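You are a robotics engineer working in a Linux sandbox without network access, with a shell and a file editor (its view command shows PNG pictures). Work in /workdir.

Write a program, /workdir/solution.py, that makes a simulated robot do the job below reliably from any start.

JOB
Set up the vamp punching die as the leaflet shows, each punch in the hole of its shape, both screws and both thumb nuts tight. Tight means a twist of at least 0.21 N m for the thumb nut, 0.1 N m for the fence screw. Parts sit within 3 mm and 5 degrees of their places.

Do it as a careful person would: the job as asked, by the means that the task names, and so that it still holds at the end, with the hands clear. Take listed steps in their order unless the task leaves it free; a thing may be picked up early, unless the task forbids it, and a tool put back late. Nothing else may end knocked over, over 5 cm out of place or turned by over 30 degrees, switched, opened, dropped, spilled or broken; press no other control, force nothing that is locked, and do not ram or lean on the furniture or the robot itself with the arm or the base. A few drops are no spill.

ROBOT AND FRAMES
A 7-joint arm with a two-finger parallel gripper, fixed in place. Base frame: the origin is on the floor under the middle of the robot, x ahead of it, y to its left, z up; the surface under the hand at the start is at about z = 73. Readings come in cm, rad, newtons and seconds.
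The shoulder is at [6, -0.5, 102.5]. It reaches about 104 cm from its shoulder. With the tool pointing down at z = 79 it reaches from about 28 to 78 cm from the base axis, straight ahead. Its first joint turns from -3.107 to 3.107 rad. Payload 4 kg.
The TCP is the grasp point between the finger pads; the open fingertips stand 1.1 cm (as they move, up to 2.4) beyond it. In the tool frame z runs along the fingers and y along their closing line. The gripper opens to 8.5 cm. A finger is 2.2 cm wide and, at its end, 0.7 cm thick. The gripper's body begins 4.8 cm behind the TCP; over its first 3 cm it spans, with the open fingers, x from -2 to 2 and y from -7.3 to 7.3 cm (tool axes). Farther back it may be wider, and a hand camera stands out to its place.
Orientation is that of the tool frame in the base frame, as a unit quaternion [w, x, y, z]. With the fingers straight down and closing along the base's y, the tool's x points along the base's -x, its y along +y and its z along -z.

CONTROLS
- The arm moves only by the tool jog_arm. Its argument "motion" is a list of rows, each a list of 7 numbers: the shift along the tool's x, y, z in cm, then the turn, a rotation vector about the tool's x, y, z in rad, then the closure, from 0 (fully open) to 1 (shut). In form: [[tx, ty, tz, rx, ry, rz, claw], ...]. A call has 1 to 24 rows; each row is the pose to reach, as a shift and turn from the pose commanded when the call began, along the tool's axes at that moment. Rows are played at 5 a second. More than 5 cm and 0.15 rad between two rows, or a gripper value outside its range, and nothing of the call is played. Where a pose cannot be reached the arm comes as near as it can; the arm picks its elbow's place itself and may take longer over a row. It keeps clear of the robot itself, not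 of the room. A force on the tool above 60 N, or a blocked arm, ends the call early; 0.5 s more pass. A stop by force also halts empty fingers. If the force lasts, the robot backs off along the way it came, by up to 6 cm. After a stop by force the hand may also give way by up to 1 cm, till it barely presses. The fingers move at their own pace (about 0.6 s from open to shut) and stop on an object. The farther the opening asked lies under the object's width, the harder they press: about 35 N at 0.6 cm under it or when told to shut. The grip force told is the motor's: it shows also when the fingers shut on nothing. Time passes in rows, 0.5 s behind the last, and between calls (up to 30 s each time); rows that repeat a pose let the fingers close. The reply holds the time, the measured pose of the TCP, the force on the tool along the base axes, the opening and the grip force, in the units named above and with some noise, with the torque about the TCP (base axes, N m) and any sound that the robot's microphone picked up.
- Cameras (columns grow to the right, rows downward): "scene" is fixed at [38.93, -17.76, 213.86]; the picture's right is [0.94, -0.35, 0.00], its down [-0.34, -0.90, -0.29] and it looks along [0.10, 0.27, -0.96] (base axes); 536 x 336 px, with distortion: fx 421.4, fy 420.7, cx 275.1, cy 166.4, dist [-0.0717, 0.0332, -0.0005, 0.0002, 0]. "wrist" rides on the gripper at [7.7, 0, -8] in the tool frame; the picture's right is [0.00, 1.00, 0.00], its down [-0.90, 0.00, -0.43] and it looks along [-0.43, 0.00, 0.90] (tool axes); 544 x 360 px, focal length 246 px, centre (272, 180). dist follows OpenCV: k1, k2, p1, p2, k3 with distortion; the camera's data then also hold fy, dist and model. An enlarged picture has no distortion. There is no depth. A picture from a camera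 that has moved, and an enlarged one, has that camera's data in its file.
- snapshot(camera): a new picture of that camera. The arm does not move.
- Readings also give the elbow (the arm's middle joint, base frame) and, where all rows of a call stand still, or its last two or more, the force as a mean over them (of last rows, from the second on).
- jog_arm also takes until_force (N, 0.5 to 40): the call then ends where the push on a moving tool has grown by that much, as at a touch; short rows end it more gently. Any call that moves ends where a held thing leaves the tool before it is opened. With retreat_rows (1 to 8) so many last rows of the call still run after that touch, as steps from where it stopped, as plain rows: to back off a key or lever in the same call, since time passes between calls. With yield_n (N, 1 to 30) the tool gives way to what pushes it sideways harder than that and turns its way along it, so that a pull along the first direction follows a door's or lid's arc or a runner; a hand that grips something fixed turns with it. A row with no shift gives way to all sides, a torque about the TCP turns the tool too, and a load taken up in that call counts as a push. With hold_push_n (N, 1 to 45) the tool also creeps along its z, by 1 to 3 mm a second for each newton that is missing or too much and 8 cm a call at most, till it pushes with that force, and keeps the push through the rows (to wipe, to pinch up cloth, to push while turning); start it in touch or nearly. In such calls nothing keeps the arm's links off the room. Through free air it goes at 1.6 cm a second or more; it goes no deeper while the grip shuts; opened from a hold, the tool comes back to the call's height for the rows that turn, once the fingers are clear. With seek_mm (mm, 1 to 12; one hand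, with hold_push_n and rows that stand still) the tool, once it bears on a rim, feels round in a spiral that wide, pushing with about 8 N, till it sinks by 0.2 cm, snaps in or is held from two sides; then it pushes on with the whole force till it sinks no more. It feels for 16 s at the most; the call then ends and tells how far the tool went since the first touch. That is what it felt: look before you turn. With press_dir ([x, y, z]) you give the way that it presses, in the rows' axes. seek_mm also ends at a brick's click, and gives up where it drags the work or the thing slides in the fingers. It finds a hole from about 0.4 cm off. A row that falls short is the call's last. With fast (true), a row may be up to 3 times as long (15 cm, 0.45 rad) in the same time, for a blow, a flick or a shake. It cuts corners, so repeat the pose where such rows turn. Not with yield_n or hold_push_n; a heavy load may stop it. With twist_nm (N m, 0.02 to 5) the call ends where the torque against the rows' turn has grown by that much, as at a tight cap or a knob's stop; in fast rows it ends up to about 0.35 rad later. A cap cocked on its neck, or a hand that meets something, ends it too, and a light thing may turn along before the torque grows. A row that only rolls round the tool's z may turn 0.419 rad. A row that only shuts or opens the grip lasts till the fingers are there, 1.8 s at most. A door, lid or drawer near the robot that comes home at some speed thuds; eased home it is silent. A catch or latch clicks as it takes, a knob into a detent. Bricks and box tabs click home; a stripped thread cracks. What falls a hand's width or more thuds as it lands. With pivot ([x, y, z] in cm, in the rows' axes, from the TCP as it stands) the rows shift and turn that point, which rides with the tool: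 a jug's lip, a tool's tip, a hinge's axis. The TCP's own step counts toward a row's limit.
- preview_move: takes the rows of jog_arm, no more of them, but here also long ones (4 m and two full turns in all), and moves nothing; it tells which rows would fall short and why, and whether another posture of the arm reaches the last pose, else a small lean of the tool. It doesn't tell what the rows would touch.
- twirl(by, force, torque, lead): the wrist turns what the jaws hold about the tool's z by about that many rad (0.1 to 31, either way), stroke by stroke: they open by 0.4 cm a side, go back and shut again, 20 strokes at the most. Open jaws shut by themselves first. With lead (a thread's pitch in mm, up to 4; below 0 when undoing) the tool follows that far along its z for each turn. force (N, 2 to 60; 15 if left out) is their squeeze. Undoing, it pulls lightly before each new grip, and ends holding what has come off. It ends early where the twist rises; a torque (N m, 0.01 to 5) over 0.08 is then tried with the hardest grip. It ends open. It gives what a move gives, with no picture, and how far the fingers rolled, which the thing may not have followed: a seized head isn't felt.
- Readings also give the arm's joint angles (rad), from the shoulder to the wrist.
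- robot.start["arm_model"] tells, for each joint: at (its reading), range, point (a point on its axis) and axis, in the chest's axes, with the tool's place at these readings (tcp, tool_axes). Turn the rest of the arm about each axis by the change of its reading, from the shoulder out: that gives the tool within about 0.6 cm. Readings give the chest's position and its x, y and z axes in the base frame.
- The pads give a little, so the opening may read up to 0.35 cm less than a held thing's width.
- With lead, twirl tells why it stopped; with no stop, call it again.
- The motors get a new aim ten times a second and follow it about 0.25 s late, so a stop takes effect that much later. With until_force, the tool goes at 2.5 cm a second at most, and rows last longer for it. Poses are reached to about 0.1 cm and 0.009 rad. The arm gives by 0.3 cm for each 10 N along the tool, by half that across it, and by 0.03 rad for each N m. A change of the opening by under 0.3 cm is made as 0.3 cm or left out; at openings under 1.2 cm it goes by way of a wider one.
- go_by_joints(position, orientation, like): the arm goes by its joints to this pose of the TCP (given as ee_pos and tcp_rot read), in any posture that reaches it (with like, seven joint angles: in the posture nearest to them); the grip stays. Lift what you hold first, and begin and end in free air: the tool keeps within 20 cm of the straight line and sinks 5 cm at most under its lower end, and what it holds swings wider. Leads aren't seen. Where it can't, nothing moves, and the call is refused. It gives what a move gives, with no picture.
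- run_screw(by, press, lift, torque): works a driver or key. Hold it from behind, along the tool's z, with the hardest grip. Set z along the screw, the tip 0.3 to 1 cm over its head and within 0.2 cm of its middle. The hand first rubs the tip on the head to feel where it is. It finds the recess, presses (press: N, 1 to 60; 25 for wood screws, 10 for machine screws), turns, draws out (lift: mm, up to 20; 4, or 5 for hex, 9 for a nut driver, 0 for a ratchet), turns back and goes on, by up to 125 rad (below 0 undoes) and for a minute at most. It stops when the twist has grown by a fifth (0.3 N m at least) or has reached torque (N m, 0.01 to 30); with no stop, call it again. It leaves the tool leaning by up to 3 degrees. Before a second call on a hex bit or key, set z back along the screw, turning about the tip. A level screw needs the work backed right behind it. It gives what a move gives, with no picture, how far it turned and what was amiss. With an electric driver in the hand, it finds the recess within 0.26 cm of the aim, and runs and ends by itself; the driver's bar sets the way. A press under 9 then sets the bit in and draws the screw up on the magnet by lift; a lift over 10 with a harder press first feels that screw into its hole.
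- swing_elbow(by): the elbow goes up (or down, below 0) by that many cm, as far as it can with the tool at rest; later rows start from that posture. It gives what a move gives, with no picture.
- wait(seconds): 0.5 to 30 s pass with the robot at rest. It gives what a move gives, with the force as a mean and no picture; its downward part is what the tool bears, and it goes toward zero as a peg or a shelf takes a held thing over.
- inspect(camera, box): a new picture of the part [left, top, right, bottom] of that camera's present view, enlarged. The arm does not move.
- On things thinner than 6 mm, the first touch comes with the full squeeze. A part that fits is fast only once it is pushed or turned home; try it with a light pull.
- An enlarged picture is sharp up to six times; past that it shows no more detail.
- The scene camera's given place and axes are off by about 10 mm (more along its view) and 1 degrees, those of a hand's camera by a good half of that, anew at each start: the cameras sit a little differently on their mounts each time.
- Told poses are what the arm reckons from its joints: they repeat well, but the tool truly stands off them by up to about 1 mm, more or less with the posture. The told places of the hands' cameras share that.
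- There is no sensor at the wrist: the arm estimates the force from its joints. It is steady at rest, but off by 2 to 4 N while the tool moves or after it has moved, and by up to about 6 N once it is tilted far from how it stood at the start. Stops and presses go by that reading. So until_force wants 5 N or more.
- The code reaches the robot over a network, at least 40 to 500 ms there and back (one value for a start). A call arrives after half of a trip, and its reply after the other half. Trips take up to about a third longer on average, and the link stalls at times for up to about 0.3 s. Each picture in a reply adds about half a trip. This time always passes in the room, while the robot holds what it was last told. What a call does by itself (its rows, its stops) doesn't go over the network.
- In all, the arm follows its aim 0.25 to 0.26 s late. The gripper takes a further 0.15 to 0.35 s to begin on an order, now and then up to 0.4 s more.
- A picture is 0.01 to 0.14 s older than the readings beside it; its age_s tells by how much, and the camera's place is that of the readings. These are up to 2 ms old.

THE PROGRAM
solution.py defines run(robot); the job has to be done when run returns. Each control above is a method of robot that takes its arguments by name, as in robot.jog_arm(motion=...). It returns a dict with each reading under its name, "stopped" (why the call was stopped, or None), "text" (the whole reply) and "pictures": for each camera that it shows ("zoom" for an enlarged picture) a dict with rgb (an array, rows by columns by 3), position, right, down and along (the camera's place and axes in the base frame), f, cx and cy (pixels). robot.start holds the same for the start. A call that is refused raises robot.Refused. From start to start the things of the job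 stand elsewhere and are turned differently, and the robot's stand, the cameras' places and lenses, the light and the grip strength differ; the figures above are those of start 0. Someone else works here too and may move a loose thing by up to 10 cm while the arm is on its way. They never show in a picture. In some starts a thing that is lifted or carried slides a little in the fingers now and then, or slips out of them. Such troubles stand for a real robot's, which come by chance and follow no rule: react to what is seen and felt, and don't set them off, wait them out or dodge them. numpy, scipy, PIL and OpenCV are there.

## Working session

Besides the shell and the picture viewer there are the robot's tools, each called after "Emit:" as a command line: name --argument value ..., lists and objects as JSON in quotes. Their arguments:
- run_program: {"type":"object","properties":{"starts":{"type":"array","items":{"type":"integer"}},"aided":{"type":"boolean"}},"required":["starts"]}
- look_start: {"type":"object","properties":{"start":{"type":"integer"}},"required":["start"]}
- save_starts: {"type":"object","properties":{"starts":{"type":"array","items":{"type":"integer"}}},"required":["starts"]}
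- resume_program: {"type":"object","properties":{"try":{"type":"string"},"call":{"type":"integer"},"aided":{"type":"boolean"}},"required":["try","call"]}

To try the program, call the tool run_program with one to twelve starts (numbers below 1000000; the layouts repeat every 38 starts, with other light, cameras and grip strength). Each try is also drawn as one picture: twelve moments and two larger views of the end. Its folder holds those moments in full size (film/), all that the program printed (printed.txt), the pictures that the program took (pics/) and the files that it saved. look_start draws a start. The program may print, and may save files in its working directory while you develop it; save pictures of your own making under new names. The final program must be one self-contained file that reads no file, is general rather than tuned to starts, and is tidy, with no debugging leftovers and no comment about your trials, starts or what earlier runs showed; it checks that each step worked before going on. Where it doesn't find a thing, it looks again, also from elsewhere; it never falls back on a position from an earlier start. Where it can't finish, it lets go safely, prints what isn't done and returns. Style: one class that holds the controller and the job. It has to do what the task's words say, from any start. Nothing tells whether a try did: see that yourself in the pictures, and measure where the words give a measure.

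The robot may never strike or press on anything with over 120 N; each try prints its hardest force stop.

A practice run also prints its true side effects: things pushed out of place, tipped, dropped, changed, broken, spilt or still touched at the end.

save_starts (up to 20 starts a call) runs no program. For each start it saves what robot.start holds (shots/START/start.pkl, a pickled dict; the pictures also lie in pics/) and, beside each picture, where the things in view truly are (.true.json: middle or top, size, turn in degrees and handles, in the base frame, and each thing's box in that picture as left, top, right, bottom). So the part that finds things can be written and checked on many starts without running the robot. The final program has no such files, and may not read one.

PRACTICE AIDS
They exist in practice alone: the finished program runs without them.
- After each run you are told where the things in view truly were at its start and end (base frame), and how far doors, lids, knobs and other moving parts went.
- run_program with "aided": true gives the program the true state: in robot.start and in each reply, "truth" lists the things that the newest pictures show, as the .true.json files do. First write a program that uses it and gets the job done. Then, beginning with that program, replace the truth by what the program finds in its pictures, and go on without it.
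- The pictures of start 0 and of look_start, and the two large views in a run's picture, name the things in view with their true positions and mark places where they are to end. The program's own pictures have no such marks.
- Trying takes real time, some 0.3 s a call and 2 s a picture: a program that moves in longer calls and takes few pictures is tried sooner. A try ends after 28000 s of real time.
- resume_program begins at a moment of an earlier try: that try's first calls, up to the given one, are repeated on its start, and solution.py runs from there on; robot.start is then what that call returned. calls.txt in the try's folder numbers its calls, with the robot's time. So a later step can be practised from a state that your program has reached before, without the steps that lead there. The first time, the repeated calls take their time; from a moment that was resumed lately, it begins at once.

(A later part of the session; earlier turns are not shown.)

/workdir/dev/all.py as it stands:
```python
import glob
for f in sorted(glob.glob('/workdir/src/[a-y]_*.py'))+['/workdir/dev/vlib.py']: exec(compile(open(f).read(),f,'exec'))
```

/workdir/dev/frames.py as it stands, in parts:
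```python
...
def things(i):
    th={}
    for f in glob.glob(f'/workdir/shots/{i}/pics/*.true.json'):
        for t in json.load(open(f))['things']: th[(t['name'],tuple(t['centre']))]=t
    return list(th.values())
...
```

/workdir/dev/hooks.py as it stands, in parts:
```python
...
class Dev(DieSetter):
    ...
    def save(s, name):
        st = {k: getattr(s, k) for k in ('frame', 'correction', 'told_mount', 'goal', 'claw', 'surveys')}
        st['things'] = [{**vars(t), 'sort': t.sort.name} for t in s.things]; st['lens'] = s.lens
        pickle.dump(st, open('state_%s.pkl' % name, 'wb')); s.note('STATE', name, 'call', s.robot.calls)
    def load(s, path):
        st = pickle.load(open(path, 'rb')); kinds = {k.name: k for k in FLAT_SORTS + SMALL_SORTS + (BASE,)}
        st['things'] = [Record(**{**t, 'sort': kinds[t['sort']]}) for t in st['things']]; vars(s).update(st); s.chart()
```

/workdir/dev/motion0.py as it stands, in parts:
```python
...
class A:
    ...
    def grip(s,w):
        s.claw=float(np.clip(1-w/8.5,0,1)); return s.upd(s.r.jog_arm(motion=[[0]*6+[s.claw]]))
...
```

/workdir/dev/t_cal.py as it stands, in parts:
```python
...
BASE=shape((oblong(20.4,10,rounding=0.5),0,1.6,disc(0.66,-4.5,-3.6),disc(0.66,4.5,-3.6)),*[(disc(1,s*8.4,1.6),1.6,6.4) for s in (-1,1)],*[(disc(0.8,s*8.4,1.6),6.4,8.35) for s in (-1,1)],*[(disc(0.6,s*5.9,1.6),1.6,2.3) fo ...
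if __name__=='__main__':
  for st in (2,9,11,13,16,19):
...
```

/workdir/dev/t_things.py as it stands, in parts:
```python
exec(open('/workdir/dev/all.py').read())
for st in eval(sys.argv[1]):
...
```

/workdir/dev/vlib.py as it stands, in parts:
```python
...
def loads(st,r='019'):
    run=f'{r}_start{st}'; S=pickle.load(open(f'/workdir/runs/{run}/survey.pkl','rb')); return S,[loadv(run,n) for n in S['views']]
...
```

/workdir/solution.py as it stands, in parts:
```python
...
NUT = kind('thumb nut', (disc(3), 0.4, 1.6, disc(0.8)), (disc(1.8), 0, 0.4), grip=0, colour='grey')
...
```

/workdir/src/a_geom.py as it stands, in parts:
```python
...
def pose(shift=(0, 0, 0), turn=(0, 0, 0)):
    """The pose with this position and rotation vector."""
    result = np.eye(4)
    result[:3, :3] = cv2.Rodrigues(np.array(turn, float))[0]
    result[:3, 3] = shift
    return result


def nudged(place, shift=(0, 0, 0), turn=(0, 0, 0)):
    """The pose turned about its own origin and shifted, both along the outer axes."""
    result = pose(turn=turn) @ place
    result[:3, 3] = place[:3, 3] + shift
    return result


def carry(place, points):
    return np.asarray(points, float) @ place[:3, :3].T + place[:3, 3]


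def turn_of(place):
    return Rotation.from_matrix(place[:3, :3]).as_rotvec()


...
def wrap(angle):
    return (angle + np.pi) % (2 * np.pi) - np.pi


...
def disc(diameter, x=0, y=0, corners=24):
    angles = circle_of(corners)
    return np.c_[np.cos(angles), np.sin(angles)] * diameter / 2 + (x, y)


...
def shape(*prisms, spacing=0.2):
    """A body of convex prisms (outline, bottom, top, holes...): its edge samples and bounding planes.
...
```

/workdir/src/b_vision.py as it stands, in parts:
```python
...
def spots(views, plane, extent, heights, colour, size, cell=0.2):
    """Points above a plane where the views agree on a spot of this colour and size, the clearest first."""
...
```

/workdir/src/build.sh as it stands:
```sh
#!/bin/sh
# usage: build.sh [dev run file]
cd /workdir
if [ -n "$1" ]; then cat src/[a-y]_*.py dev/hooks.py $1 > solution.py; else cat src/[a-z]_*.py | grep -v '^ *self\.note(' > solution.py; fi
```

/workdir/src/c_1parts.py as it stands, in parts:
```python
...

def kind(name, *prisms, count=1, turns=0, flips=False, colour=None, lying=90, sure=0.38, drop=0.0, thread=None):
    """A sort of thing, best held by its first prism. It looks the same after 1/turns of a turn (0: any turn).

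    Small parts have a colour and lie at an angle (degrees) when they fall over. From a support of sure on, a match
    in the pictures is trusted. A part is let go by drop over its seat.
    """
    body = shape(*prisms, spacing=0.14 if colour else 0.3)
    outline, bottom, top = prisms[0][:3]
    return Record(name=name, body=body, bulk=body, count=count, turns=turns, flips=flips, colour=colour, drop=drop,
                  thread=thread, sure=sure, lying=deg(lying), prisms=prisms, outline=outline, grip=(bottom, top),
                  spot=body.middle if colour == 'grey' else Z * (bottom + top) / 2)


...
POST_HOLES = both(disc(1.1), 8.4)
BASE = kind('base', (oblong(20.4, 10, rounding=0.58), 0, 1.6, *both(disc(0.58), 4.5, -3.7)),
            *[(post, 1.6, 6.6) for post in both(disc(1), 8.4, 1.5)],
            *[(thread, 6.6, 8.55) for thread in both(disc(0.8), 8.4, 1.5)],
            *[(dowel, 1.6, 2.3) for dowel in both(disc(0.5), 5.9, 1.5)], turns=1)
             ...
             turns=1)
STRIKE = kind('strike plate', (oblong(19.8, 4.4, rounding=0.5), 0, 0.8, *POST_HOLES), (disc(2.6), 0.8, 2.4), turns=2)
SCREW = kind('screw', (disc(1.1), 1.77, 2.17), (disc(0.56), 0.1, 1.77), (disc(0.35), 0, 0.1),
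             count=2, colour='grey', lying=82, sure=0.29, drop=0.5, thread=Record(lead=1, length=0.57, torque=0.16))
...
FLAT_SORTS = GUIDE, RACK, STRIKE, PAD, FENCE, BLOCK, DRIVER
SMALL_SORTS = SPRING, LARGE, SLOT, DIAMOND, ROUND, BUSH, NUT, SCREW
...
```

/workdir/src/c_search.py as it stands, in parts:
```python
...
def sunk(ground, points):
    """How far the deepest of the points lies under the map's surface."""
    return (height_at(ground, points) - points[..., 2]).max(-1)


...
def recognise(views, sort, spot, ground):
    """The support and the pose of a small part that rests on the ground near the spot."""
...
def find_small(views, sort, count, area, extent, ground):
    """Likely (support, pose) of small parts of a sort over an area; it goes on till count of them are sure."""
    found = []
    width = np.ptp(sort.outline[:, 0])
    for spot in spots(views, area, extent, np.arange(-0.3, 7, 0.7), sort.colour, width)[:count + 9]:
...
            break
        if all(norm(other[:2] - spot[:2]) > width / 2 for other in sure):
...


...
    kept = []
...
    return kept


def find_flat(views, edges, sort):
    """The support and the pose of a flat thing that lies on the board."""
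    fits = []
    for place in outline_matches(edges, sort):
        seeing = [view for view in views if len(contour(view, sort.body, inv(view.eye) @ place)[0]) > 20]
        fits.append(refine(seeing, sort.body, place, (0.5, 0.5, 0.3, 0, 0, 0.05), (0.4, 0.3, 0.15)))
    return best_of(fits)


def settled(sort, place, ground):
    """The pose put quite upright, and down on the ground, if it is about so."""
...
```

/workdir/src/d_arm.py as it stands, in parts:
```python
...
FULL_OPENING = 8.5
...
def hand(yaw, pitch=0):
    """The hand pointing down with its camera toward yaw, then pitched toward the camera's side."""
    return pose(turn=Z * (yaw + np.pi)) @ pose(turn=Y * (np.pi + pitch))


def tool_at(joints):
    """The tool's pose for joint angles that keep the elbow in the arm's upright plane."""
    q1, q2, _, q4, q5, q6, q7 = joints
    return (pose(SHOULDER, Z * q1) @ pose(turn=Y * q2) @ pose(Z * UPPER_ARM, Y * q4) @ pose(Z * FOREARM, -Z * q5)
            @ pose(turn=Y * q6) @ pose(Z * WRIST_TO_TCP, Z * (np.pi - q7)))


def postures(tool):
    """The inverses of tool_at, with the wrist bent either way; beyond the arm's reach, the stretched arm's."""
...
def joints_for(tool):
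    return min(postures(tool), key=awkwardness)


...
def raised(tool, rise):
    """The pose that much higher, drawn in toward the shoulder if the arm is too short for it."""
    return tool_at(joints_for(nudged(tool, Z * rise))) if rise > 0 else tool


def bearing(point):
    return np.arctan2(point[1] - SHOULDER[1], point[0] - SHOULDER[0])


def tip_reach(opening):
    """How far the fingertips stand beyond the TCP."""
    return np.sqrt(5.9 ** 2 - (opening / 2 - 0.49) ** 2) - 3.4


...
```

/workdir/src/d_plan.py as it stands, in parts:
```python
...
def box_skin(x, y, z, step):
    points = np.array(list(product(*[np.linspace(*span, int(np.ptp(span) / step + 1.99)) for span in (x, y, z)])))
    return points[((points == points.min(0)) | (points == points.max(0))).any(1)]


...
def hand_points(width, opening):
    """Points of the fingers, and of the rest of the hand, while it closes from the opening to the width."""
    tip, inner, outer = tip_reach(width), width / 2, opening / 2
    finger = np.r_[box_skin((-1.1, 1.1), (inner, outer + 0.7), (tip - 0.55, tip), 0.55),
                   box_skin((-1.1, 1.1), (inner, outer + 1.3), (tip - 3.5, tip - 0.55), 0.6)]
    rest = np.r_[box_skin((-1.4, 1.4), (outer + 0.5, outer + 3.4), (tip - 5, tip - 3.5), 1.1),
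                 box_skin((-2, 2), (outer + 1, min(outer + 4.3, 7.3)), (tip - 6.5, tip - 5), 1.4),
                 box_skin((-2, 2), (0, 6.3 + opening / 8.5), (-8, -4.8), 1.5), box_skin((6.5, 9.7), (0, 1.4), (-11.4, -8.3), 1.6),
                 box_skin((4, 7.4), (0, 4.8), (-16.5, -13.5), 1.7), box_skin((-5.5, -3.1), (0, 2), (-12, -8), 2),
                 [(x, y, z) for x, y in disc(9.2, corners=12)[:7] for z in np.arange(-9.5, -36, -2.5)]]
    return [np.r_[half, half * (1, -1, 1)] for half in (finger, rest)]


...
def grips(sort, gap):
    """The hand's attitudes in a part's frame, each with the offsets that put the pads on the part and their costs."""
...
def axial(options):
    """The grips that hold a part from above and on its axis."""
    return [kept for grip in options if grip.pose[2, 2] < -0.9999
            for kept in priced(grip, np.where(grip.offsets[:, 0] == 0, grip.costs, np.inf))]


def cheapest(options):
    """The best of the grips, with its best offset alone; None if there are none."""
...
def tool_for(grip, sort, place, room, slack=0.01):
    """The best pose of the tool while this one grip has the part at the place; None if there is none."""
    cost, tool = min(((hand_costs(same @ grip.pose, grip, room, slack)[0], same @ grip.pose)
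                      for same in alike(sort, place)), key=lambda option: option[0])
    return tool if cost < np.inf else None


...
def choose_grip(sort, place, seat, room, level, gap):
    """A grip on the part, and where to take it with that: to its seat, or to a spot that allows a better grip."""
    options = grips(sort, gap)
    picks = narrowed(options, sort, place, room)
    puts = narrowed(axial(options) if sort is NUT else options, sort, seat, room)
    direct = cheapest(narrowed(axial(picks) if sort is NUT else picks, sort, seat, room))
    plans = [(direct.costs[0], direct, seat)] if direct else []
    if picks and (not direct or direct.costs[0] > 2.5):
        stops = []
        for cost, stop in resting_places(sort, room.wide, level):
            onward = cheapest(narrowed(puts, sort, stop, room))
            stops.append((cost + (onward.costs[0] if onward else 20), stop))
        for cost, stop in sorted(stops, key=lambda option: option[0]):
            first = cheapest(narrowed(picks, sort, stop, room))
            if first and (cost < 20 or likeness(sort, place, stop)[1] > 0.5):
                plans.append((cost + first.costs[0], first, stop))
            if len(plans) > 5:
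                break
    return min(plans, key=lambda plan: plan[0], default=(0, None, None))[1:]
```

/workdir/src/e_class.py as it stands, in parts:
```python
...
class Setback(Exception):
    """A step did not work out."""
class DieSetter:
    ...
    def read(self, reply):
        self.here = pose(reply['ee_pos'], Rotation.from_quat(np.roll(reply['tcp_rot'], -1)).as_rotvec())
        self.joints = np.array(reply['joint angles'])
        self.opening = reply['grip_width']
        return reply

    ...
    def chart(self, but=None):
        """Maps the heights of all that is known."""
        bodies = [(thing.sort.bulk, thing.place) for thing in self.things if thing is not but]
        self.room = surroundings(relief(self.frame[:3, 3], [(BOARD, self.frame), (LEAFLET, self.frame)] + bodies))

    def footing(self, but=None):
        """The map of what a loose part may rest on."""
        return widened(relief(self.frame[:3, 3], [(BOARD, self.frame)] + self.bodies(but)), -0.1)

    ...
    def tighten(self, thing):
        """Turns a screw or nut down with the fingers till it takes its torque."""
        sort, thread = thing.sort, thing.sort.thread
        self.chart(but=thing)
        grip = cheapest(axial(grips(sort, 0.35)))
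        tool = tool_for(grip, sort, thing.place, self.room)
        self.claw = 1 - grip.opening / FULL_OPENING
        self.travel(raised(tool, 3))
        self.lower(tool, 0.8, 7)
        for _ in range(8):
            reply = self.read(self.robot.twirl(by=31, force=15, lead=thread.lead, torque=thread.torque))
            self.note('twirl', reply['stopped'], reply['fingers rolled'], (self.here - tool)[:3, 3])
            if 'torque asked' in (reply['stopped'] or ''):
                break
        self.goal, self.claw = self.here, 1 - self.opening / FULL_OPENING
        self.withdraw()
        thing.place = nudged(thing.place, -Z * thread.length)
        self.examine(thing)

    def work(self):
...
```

```bash
cd /workdir
python3 - <<'E'
p='src/c_search.py'; s=open(p).read()
old=s[s.index("    found = []\n    width = np.ptp"):s.index("def find_flat(")]
s=s.replace(old,'''    found = []
    width = np.ptp(sort.outline[:, 0])
    for spot in spots(views, area, extent, np.arange(-0.3, 7, 0.7), sort.colour, width)[:count + 9]:
        sure = [carry(place, sort.spot) for support, place in found if support > sort.sure]
        if len(sure) >= count + (sort is SCREW):
            break
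        if all(norm(other[:2] - spot[:2]) > width / 2 for other in sure):
            found = distinct(sort, found + [recognise(views, sort, spot, ground)])
    return found


def distinct(sort, fits):
    """The fits, best first, less those that are at the place of a better one."""
    kept = []
    for support, place in sorted(fits, key=lambda fit: -fit[0]):
        if all(norm(carry(place, sort.body.middle) - carry(other, sort.body.middle)) > 1 for _, other in kept):
            kept.append((support, place))
    return kept


''')
open(p,'w').write(s)
p='src/c_1parts.py'; s=open(p).read()
s=s.replace("0, 0.7, *POST_HOLES), (disc(2.6), 0.7, 2.4), turns=2)","0, 0.8, *POST_HOLES), (disc(2.6), 0.8, 2.4), turns=2)")
s=s.replace("lying=90, sure=0.42,","lying=90, sure=0.38,")
open(p,'w').write(s)
E
cat > dev/mock.py <<'E'
exec(open('/workdir/dev/all.py').read())
KINDS={k.name:k for k in FLAT_SORTS+SMALL_SORTS+(BASE,)}
class Mock:
    class Refused(Exception): pass
    def __init__(s,st):
        s.start=pickle.load(open(f'/workdir/shots/{st}/start.pkl','rb')); s.T=nudged(hand(0.3),(50,15,105)); s.q=joints_for(s.T); s.w=8.5; s.t=0; s.calls=0; s.me=None
        s.start.update(s.reply())
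    def reply(s,stopped=None):
        return {'ee_pos':s.T[:3,3],'tcp_rot':np.roll(Rotation.from_matrix(s.T[:3,:3]).as_quat(),1),'joint angles':s.q,'grip_width':s.w,'stopped':stopped,'text':'','time_s':s.t,'fingers rolled':1,'force':[0,0,0]}
    def jog_arm(s,motion,**k):
        assert 1<=len(motion)<=24; base=s.T; s.calls+=1; s.t+=0.9+len(motion)*.2; prev=np.eye(4)
        for r in motion:
            P=pose(r[:3],r[3:6]); assert 0<=r[6]<=1
            assert norm(P[:3,3]-prev[:3,3])<=5 and norm(turn_of(inv(prev)@P))<=.15,('row too long',norm(P[:3,3]-prev[:3,3]),norm(turn_of(inv(prev)@P)))
            prev=P; s.T=base@P; q=s.q+min((wrap(p-s.q) for p in postures(s.T)),key=norm)
            if norm(tool_at(q)[:3,3]-s.T[:3,3])>.05: print('   !! out of reach',norm(tool_at(q)[:3,3]-s.T[:3,3]))
            if abs(q[4:]).max()>3.05 or abs(q[5])>2.04: print('   !! joint limit',q)
            if abs(q-s.q).max()>.6: print('   !! jump',s.q,q)
            s.q=q
            if s.me and s.me.room:
                d=sunk(s.me.room.ground,carry(s.T,np.concatenate(hand_points(max(round(s.w,1),.1),max(round(s.w,1),.1)))))
                if d>0.02: print('   !! collision',round(float(d),2))
        w=8.5*(1-r[6]); s.w=s.width if w<0.1 else w
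        return s.reply()
    def go_by_joints(s,position,orientation,like): s.q=np.array(like); s.T=tool_at(like); return s.reply()
    def twirl(s,**k): return s.reply('the twist rose to the torque asked for')
    def swing_elbow(s,by): return s.reply()
class Blind(DieSetter):
    verbose=False
    def note(s,*a):
        if s.verbose or a[0] in('SETBACK','drag','neighbour'): print('  ',*a)
    def where(s,p): return np.round((inv(s.frame)@p)[:3,3],1)
    def find_die(s):
        s.frame=s.S['frame']; s.things=[Record(sort=BASE,place=s.frame,seated=True,trusted=True)]; s.chart()
    def photo(s,points,margin): return Record(eye=np.eye(4),blockers=[],opening=s.opening)
    def find_things(s,views):
        if s.surveys>1: raise Setback('second survey')
        s.things=[Record(sort=KINDS[n],place=p,seated=n=='base',trusted=True) for n,p in pickle.load(open(f'runs/019_start{s.st}/things.pkl','rb'))]
        for t in s.things[1:]: t.place=settled(t.sort,t.place,s.footing(t))
        s.chart()
    def pick(s,thing,grip): s.robot.width=grip.width; super().pick(thing,grip)
refine=lambda views,body,place,*a:(0.7,place)
best_shift=lambda *a:np.zeros(3)
find_small=lambda *a:[]
slide=lambda views,body,places,shifts,blur:np.zeros(np.shape(shifts)[:2])
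if __name__=='__main__':
  for st in eval(sys.argv[1]):
    r=Mock(st); s=Blind(r); s.st=st; s.S=loads(st)[0]; r.me=s; s.verbose=len(sys.argv)>2; t0=time.process_time()
    try: s.work()
    except Setback as e: print('FAILED',e)
    print(st,'calls',r.calls,'time %.0f cpu %.0f'%(r.t,time.process_time()-t0),flush=True)
E
export OPENBLAS_NUM_THREADS=1; (python3 dev/mock.py 0,4 > /tmp/a.txt 2>&1 & python3 dev/mock.py 13,14 > /tmp/b.txt 2>&1; wait); cat /tmp/a.txt /tmp/b.txt | uniq | cut -c1-200 | head -70
```

```text
Traceback (most recent call last):
  File "/workdir/dev/mock.py", line 49, in <module>
    try: s.work()
         ~~~~~~^^
  File "/workdir/src/e_class.py", line 443, in work
    self.tighten(thing)
    ~~~~~~~~~~~~^^^^^^^
  File "/workdir/src/e_class.py", line 424, in tighten
    self.travel(raised(tool, 3))
                ~~~~~~^^^^^^^^^
  File "/workdir/src/d_arm.py", line 52, in raised
    return tool_at(joints_for(nudged(tool, Z * rise))) if rise > 0 else tool
                              ~~~~~~^^^^^^^^^^^^^^^^
  File "/workdir/src/a_geom.py", line 36, in nudged
    result = pose(turn=turn) @ place
             ~~~~~~~~~~~~~~~~^~~~~~~
ValueError: matmul: Input operand 1 does not have enough dimensions (has 0, gufunc core with signature (n?,k),(k,m?)->(n?,m?) requires 1)
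Traceback (most recent call last):
  File "/workdir/dev/mock.py", line 49, in <module>
    try: s.work()
         ~~~~~~^^
  File "/workdir/src/e_class.py", line 443, in work
    self.tighten(thing)
    ~~~~~~~~~~~~^^^^^^^
  File "/workdir/src/e_class.py", line 424, in tighten
    self.travel(raised(tool, 3))
                ~~~~~~^^^^^^^^^
  File "/workdir/src/d_arm.py", line 52, in raised
    return tool_at(joints_for(nudged(tool, Z * rise))) if rise > 0 else tool
                              ~~~~~~^^^^^^^^^^^^^^^^
  File "/workdir/src/a_geom.py", line 36, in nudged
    result = pose(turn=turn) @ place
             ~~~~~~~~~~~~~~~~^~~~~~~
ValueError: matmul: Input operand 1 does not have enough dimensions (has 0, gufunc core with signature (n?,k),(k,m?)->(n?,m?) requires 1)
```

```bash
cd /workdir && python3 - <<'E'
p='src/e_class.py'; s=open(p).read()
s=s.replace('''        grip = cheapest(axial(grips(sort, 0.35)))
        tool = tool_for(grip, sort, thing.place, self.room)
        self.claw = 1 - grip.opening / FULL_OPENING
''','''        width = np.ptp(sort.outline[:, 0])
        point = carry(thing.place, Z * (sort.grip[0] + 0.1 + tip_reach(width)))
        tool = pose(point) @ hand(bearing(point))
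        self.claw = 1 - (width + 0.8) / FULL_OPENING
''')
open(p,'w').write(s)
E
export OPENBLAS_NUM_THREADS=1; (python3 dev/mock.py 0,4 > /tmp/a.txt 2>&1 & python3 dev/mock.py 13,14 > /tmp/b.txt 2>&1; wait); cat /tmp/a.txt /tmp/b.txt | uniq | cut -c1-200 | head -70
```

```text
0 calls 344 time 855 cpu 77
   !! joint limit [ 0.945  1.03   0.     0.366 -0.159  2.051 -0.596]
   !! joint limit [ 0.988  1.026  0.     0.373 -0.159  2.077 -0.506]
   !! joint limit [ 1.009  1.024  0.     0.377 -0.158  2.09  -0.461]
   !! joint limit [ 1.03   1.023  0.     0.38  -0.158  2.103 -0.417]
4 calls 357 time 906 cpu 76
   !! collision 0.11
   !! collision 0.35
   SETBACK second survey
FAILED second survey
13 calls 512 time 1333 cpu 51
14 calls 328 time 823 cpu 65
```

```bash
cd /workdir && export OPENBLAS_NUM_THREADS=1; (python3 dev/mock.py 4, v > /tmp/a.txt 2>&1 & python3 dev/mock.py 13, v > /tmp/b.txt 2>&1; wait); grep -B4 -A2 '!!' /tmp/a.txt | cut -c1-170| head -14; grep -B4 -A2 '!!' /tmp/b.txt | cut -c1-170 | head -20
```

```text
   examine slot punch [0.7 0.7] [39.1  4.5  0.6] was [39.1  4.5  0.6]
   plan slot punch [3.871] 3.7 0.17 [-39.7   2.8   0.6]
   last look 0.7 [0. 0. 0.] tool [37.4  5.2  2.9] [-0.082  1.156  0.     0.744 -0.234  0.856 -2.622]
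   gripped 0.0 3.7 3.7
   !! joint limit [ 0.945  1.03   0.     0.366 -0.159  2.051 -0.596]
   !! joint limit [ 0.988  1.026  0.     0.373 -0.159  2.077 -0.506]
   !! joint limit [ 1.009  1.024  0.     0.377 -0.158  2.09  -0.461]
   !! joint limit [ 1.03   1.023  0.     0.38  -0.158  2.103 -0.417]
   !! joint limit [ 1.03   1.023  0.     0.38  -0.158  2.103 -0.417]
   in hand 0.7 0.0 [0. 0. 0.] [ 0.  0. -0.] 3.7
   put -0.0 [-37.8   2.5   2.9] [ 1.03   1.165  0.     0.86  -0.136  1.487 -0.325]
   plan slot punch [2.684] 1.7 0.35 seat
   last look 0.7 [0. 0. 0.] tool [34.8 -9.6  2.4] [-1.346  1.222  0.     1.063 -0.873  1.549  2.409]
   gripped 0.0 1.7 1.7
   in hand 0.7 0.0 [0. 0. 0.] [0. 0. 0.] 1.7
   !! collision 0.11
   !! collision 0.35
   !! collision 0.35
   !! collision 0.35
   put 0.0 [-3.1  2.   8.3] [-0.103  0.988  0.     1.141  0.052  1.534  0.087]
   !! collision 0.35
   examine slot punch [0.7 0.7] [-3.1  0.2  2.7] was [-3.1  0.2  2.7]
   examine slot punch [0.7 0.7] [40.1  5.8  0.6] was [40.1  5.8  0.6]
```

```bash
cd /workdir && python3 - <<'E'
p='src/d_plan.py'; s=open(p).read()
s=s.replace('''(tip - 0.55, tip), 0.55),
                   box_skin((-1.1, 1.1), (inner, outer + 1.3), (tip - 3.5, tip - 0.55), 0.6)]''','''(tip - 0.55, tip), 0.37),
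                   box_skin((-1.1, 1.1), (inner, outer + 1.3), (tip - 2, tip - 0.55), 0.37),
                   box_skin((-1.1, 1.1), (inner, outer + 1.3), (tip - 3.5, tip - 2.4), 0.6)]''')
s=s.replace("(outer + 0.5, outer + 3.4)","(inner + 0.5, outer + 3.4)").replace("(outer + 1, min(outer + 4.3, 7.3))","(inner + 1, min(outer + 4.3, 7.3))")
s=s.replace("            stops.append((cost + (onward.costs[0] if onward else 20), stop))","            stops.append((cost + 0.01 * norm((stop - place)[:3, 3]) + (onward.costs[0] if onward else 20), stop))")
open(p,'w').write(s)
p='src/d_arm.py'; s=open(p).read()
s=s.replace('''    """The pose that much higher, drawn in toward the shoulder if the arm is too short for it."""
    return tool_at(joints_for(nudged(tool, Z * rise))) if rise > 0 else tool''','''    """The pose that much higher, or as near to that as the arm gets."""
    if rise <= 0:
        return tool
    joints = joints_for(nudged(tool, Z * rise))
    joints[5] = np.clip(joints[5], -1.97, 1.97)
    return tool_at(joints)''')
open(p,'w').write(s)
E
cat > dev/run_main.py <<'E'
import traceback
class Run(Dev):
    twirls = (NUT,)
    def install(s, sort, seat):
        r = super().install(sort, seat); s.save(str(sum(t.seated for t in s.things) - 1)); return r
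    def find_things(s, views):
        super().find_things(views); s.note([t.sort.name[:5] + '?' * (not t.trusted) + s.where(t.place) for t in s.things if t.sort is SCREW or not t.trusted]); s.save('s%d' % s.surveys)
    def tighten(s, thing):
        if any(thing.sort is k for k in s.twirls): super().tighten(thing)
def run(robot):
    s = Run(robot)
    try: s.work()
    except Exception: s.note(traceback.format_exc()); print('stopped early')
E
src/build.sh dev/run_main.py; export OPENBLAS_NUM_THREADS=1; python3 dev/mock.py 13, | uniq | cut -c1-200
```

```text
   SETBACK second survey
FAILED second survey
13 calls 509 time 1322 cpu 97
```

Emit:
run_program --starts '[0,3,14]'

```text
start 0: the program ran to its end; ended at 1651 s after 824 calls; force stops 0; side effects: none; picture: runs/020_start0/film.png
truly, at the start (base frame, cm): nylon pad middle [42.2, 53.8, 74.4], turned 147.0 degrees; brass fence middle [56.4, 12.9, 74.4], turned 123.0 degrees; guide plate middle [38.2, 46.0, 74.4], turned -45.0 degrees; strike plate middle [31.8, 39.6, 75.1], turned -45.0 degrees; round punch middle [83.1, 16.5, 75.7], turned -89.0 degrees; round punch middle [79.1, 24.0, 75.7], turned -36.0 degrees; diamond punch middle [87.0, 1.0, 75.7], turned 150.0 degrees; diamond punch middle [51.2, 7.1, 75.7], turned -129.0 degrees; slot punch middle [41.5, 22.4, 74.5], turned -148.0 degrees; slot punch middle [87.6, 6.3, 74.5], turned -98.0 degrees; large punch middle [63.2, -0.6, 75.7], turned 4.0 degrees; rubber spring middle [70.3, 29.4, 75.1], turned 19.0 degrees; bronze bush middle [47.4, 2.4, 73.9], turned 140.0 degrees; rubber spring middle [68.3, 11.7, 75.1], turned 59.0 degrees; bronze bush middle [68.7, 0.7, 74.6], turned -70.0 degrees; thumb nut middle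 [67.8, 34.5, 74.7], turned 22.0 degrees
truly, at the end (base frame, cm): nylon pad middle [57.2, 29.7, 76.0], turned 135.0 degrees; brass fence middle [53.6, 26.0, 76.0], turned 135.0 degrees; guide plate middle [57.3, 29.7, 78.4], turned -45.0 degrees; strike plate middle [31.8, 39.6, 75.1], turned -45.0 degrees; diamond punch middle [87.0, 1.0, 75.7], turned 150.0 degrees; diamond punch middle [51.2, 7.1, 75.7], turned -129.0 degrees; slot punch middle [41.5, 22.4, 74.5], turned -148.0 degrees; slot punch middle [87.6, 6.3, 74.5], turned -98.0 degrees; large punch middle [63.2, -0.6, 75.7], turned 4.0 degrees; bronze bush middle [47.4, 2.4, 73.9], turned 140.0 degrees; bronze bush middle [68.7, 0.7, 74.6], turned -70.0 degrees; thumb nut middle [67.8, 34.5, 74.7], turned 22.0 degrees; thumb nut middle [65.1, 4.8, 74.7], turned 30.0 degrees; die job board middle [53.4, 25.8, 74.0], turned -45.0 degrees; die base middle [56.2, 28.6, 78.2], turned -45.0 degrees; cross screwdriver middle [26.5, 32.9, 75.4], turned -45.0 degrees
stopped early

start 3: the program ran to its end; ended at 338 s after 137 calls; force stops 0; side effects: none; picture: runs/020_start3/film.png
truly, at the start (base frame, cm): nylon pad middle [39.6, 64.3, 74.4], turned -45.0 degrees; brass fence middle [42.1, 35.7, 74.4], turned -45.0 degrees; guide plate middle [31.1, 60.1, 74.4], turned -45.0 degrees; strike plate middle [24.8, 53.7, 75.1], turned -45.0 degrees; round punch middle [57.5, 20.4, 75.7], turned -135.0 degrees; round punch middle [48.9, 53.0, 75.7], turned 144.0 degrees; diamond punch middle [79.0, 18.6, 75.7], turned 119.0 degrees; diamond punch middle [56.4, 6.2, 75.7], turned -128.0 degrees; slot punch middle [60.6, 42.6, 74.5], turned 25.0 degrees; slot punch middle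 [67.3, 19.1, 74.5], turned 11.0 degrees; large punch middle [33.2, 24.1, 74.8], turned -175.0 degrees; rubber spring middle [70.2, 36.8, 75.1], turned 78.0 degrees; bronze bush middle [52.5, 10.1, 74.6], turned -117.0 degrees; rubber spring middle [57.4, 25.7, 75.1], turned -148.0 degrees; bronze bush middle [72.6, 6.4, 74.6], turned -124.0 degrees; thumb nut middle [64.5, 44.4, 74.7], turned -145.0 degrees
truly, at the end (base frame, cm): nylon pad middle [39.6, 64.3, 74.4], turned -45.0 degrees; brass fence middle [46.5, 40.2, 76.0], turned -45.0 degrees; guide plate middle [31.1, 60.1, 74.4], turned -45.0 degrees; strike plate middle [24.8, 53.7, 75.1], turned -45.0 degrees; round punch middle [57.5, 20.4, 75.7], turned -135.0 degrees; round punch middle [48.9, 53.0, 75.7], turned 144.0 degrees; diamond punch middle [79.0, 18.6, 75.7], turned 119.0 degrees; diamond punch middle [56.4, 6.2, 75.7], turned -128.0 degrees; slot punch middle [60.6, 42.6, 74.5], turned 25.0 degrees; slot punch middle [67.3, 19.1, 74.5], turned 11.0 degrees; large punch middle [33.2, 24.1, 74.8], turned -175.0 degrees; rubber spring middle [70.2, 36.8, 75.1], turned 78.0 degrees; bronze bush middle [52.5, 10.1, 74.6], turned -117.0 degrees; rubber spring middle [57.4, 25.7, 75.1], turned -148.0 degrees; bronze bush middle [72.6, 6.4, 74.6], turned -124.0 degrees; thumb nut middle [64.5, 44.4, 74.7], turned -145.0 degrees
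stopped early

start 14: the program ran to its end; ended at 444 s after 170 calls; force stops 0; side effects: none; picture: runs/020_start14/film.png
truly, at the start (base frame, cm): nylon pad middle [44.7, 51.2, 74.4], turned 141.0 degrees; brass fence middle [50.8, 16.9, 74.4], turned -26.0 degrees; guide plate middle [38.2, 46.0, 74.4], turned -45.0 degrees; strike plate middle [31.8, 39.6, 75.1], turned -45.0 degrees; round punch middle [63.5, -5.2, 75.7], turned 42.0 degrees; round punch middle [58.1, 40.7, 75.7], turned -122.0 degrees; diamond punch middle [86.3, 6.2, 75.7], turned -149.0 degrees; diamond punch middle [89.2, 13.4, 75.7], turned 98.0 degrees; slot punch middle [42.9, 21.2, 74.5], turned -96.0 degrees; slot punch middle [75.0, 1.6, 74.5], turned -64.0 degrees; large punch middle [48.7, 5.7, 75.7], turned 74.0 degrees; rubber spring middle [55.1, 45.2, 75.1], turned -148.0 degrees; bronze bush middle [72.4, 8.8, 74.6], turned -62.0 degrees; rubber spring middle [71.2, 29.2, 75.1], turned -166.0 degrees; bronze bush middle [69.4, -0.2, 74.6], turned -64.0 degrees; thumb nut middle [59.8, 4.3, 74.7], turned -27.0 degrees
truly, at the end (base frame, cm): nylon pad middle [44.7, 51.2, 74.4], turned 141.0 degrees; brass fence middle [53.6, 25.9, 76.0], turned -45.0 degrees; guide plate middle [38.2, 46.0, 74.4], turned -45.0 degrees; strike plate middle [31.8, 39.6, 75.1], turned -45.0 degrees; round punch middle [58.1, 40.7, 75.7], turned -122.0 degrees; diamond punch middle [86.3, 6.2, 75.7], turned -149.0 degrees; diamond punch middle [89.2, 13.4, 75.7], turned 98.0 degrees; slot punch middle [42.9, 21.2, 74.5], turned -96.0 degrees; slot punch middle [75.0, 1.6, 74.5], turned -64.0 degrees; large punch middle [48.7, 5.7, 75.7], turned 74.0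 degrees; rubber spring middle [55.1, 45.2, 75.1], turned -148.0 degrees; bronze bush middle [72.4, 8.8, 74.6], turned -62.0 degrees; rubber spring middle [71.2, 29.2, 75.1], turned -166.0 degrees; bronze bush middle [69.4, -0.2, 74.6], turned -64.0 degrees; thumb nut middle [59.8, 4.3, 74.7], turned -27.0 degrees; thumb nut middle [56.8, -4.6, 74.7], turned -171.0 degrees
stopped early
```

```bash
cd /workdir; wc -l src/*.py dev/*.py
```

```text
   136 src/a_geom.py
   266 src/b_vision.py
    70 src/c_1parts.py
   115 src/c_search.py
   105 src/d_arm.py
   185 src/d_plan.py
   444 src/e_class.py
     2 dev/all.py
    40 dev/cal.py
   115 dev/explib.py
    10 dev/frames.py
    14 dev/handpic.py
    37 dev/hooks.py
    21 dev/kin.py
    28 dev/meas.py
    51 dev/mock.py
    11 dev/mont.py
    68 dev/motion0.py
    15 dev/rect.py
     4 dev/run_collect.py
    13 dev/run_main.py
    10 dev/t_arm.py
    28 dev/t_cal.py
     8 dev/t_cmp.py
    26 dev/t_col.py
    23 dev/t_dims.py
    10 dev/t_find.py
    26 dev/t_plan.py
    15 dev/t_plates.py
    17 dev/t_small.py
    15 dev/t_spots.py
     6 dev/t_things.py
    71 dev/vlib.py
  2005 total
```

```bash
cd /workdir; cat runs/020_start3/log.txt | cut -c1-220 | tail -90
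```

```text
   v0   v1   v2   v3   v4   v5   v6   v7[17 t34 r40 c5] calib 0.3996692641954241 [-0.215 -0.304 -0.589] [-0.002 -0.006 -0.002] [49.22  42.833 73.933] [ 0.     0.    -0.788]
   v8   v9   v10   v11   v12   v13   v14   v15   v16   v17   v18   v19   v20   v21   v22   v23   v24   v25[56 t100 r120 c8] found guide plate [0.654]
[56 t100 r122 c10] found rack [0.698]
[56 t100 r123 c11] found strike plate [0.564]
[56 t100 r124 c12] found pad [0.665]
[56 t100 r125 c13] found fence [0.657]
[56 t100 r126 c13] found screw block [0.671]
[56 t100 r130 c15] found screwdriver [0.402]
[56 t100 r132 c17] found spring [0.621 0.575]
[56 t100 r134 c19] found large punch [0.497]
[56 t100 r140 c25] found slot punch [0.508 0.504]
[56 t100 r143 c28] found diamond punch [0.499 0.467]
[56 t100 r146 c30] found round punch [0.507 0.484]
[56 t100 r147 c32] found bush [0.655 0.615]
[56 t100 r150 c35] found thumb nut [0.514 0.5  ]
[56 t100 r155 c40] found screw [0.33  0.243 0.242 0.231 0.211 0.186 0.154 0.143 0.079 0.   ]
[56 t100 r155 c40] ['screw[-4.86 18.57 -0.77 t56 h95.7]', 'screw?[6.19 18.71 -0.66 t80 h91.0]', 'screw?[24.82 13.99 1.43 t81 h89.6]', 'screw?[23.82 16.53 -0.78 t57 h94.9]']
[56 t100 r155 c40] STATE s1 call 56
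   v26   v27[60 t136 r191 c40] examine fence [0.639 0.639] [0.02 -9.98 -0.11 t0 h180.0] was [0.01 -9.95 -0.06 t0 h-180.0]
[60 t136 r192 c41] plan fence [1.088] 1.7999999999999998 0.35 seat
   v28[63 t143 r199 c41] last look 0.69 [ 0.009 -0.037 -0.   ] tool [0.02 -9.98 2.74 t0 h-0.0] [ 0.988  0.747  0.342  1.607 -0.309  0.843 -1.311]
[66 t150 r209 c41] gripped 0.06 1.79 1.8
   v29[69 t154 r218 c41] in hand 0.67 0.07 [-0.062 -0.009 -0.007] [-0.    -0.002  0.001] 1.79
[70 t157 r222 c41] put 0.02 [0.06 -3.71 4.33 t0 h0.0] [ 0.955  0.902  0.33   1.37  -0.323  0.923 -1.335]
   v30   v31[77 t169 r238 c41] examine fence [0.717 0.717] [0.01 -3.70 1.51 t0 h180.0] was [0.00 -3.70 1.60 t0 h180.0]
[77 t169 r238 c41] STATE 1 call 77
   v32   v33[81 t177 r249 c44] examine screw [0.116 0.14  0.372] [-6.98 20.54 -0.29 t87 h91.0] was [-4.86 18.57 -0.77 t56 h95.7]
[81 t177 r253 c47] SETBACK the screw cannot be gripped
   v34   v35[86 t192 r269 c49] examine screw [0.379 0.353 0.38 ] [-8.79 20.45 -0.30 t86 h90.5] was [-6.98 20.54 -0.22 t87 h91.0]
[86 t192 r272 c52] SETBACK the screw cannot be gripped
   v36   v37[91 t204 r288 c54] examine screw [0.31  0.329 0.363] [-9.19 20.41 -0.36 t90 h-87.7] was [-8.79 20.45 -0.20 t86 h90.5]
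[91 t204 r291 c57] SETBACK the screw cannot be gripped
   v38   v39[96 t218 r307 c58] examine screw [0.366 0.363 0.363] [-9.26 20.40 -0.45 t89 h-89.8] was [-9.19 20.41 -0.36 t90 h-87.7]
[96 t218 r310 c61] SETBACK the screw cannot be gripped
   v40   v41[101 t231 r327 c63] examine screw [0.309 0.326 0.324] [-9.47 20.39 0.15 t89 h-90.9] was [-9.26 20.40 -0.37 t89 h-89.8]
[101 t231 r330 c66] SETBACK the screw cannot be gripped
   v42   v43[106 t245 r344 c67] examine screw [0.313 0.313 0.35 ] [-9.05 20.42 -0.38 t89 h-87.2] was [-9.47 20.39 0.15 t89 h-90.9]
[106 t245 r347 c71] SETBACK the screw cannot be gripped
   v44   v45[111 t258 r360 c72] examine screw [0.36  0.365 0.339] [-9.54 20.41 0.17 t89 h-86.0] was [-9.05 20.42 -0.38 t89 h-87.2]
[111 t258 r364 c76] SETBACK the screw cannot be gripped
   v46   v47[116 t272 r379 c78] examine screw [0.343 0.332 0.362] [-8.59 20.43 -0.36 t89 h-85.5] was [-9.54 20.41 0.17 t89 h-86.0]
[116 t272 r382 c81] SETBACK the screw cannot be gripped
   v48   v49[121 t286 r396 c83] examine screw [0.351 0.339 0.348] [-8.53 20.44 -0.29 t90 h30.6] was [-8.59 20.43 -0.37 t89 h-85.5]
[121 t286 r401 c87] SETBACK the screw cannot be gripped
   v50   v51[126 t301 r414 c90] examine screw [0.35  0.336 0.346] [-8.51 20.44 -0.29 t90 h76.1] was [-8.53 20.44 -0.35 t90 h30.6]
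[126 t301 r418 c93] SETBACK the screw cannot be gripped
   v52   v53[131 t315 r431 c94] examine screw [0.376 0.371 0.365] [-8.54 20.44 -0.38 t89 h-80.5] was [-8.51 20.44 -0.34 t90 h76.1]
[131 t315 r435 c98] SETBACK the screw cannot be gripped
   v54   v55[136 t329 r451 c100] examine screw [0.281 0.321 0.39 ] [-7.64 18.25 -0.60 t82 h87.9] was [-8.54 20.44 -0.37 t89 h-80.5]
[136 t329 r455 c104] SETBACK the screw cannot be gripped
[137 t338 r461 c104] Traceback (most recent call last):
  File "solution.py", line 1370, in run
    try: s.work()
         ~~~~~~^^
  File "solution.py", line 1317, in work
    self.install(sort, self.frame @ seat)
    ~~~~~~~~~~~~^^^^^^^^^^^^^^^^^^^^^^^^^
  File "solution.py", line 1363, in install
    r = super().install(sort, seat); s.save(str(sum(t.seated for t in s.things) - 1)); return r
  File "solution.py", line 1292, in install
    raise Setback(trouble)
<run_path>.Setback: the screw cannot be gripped
```

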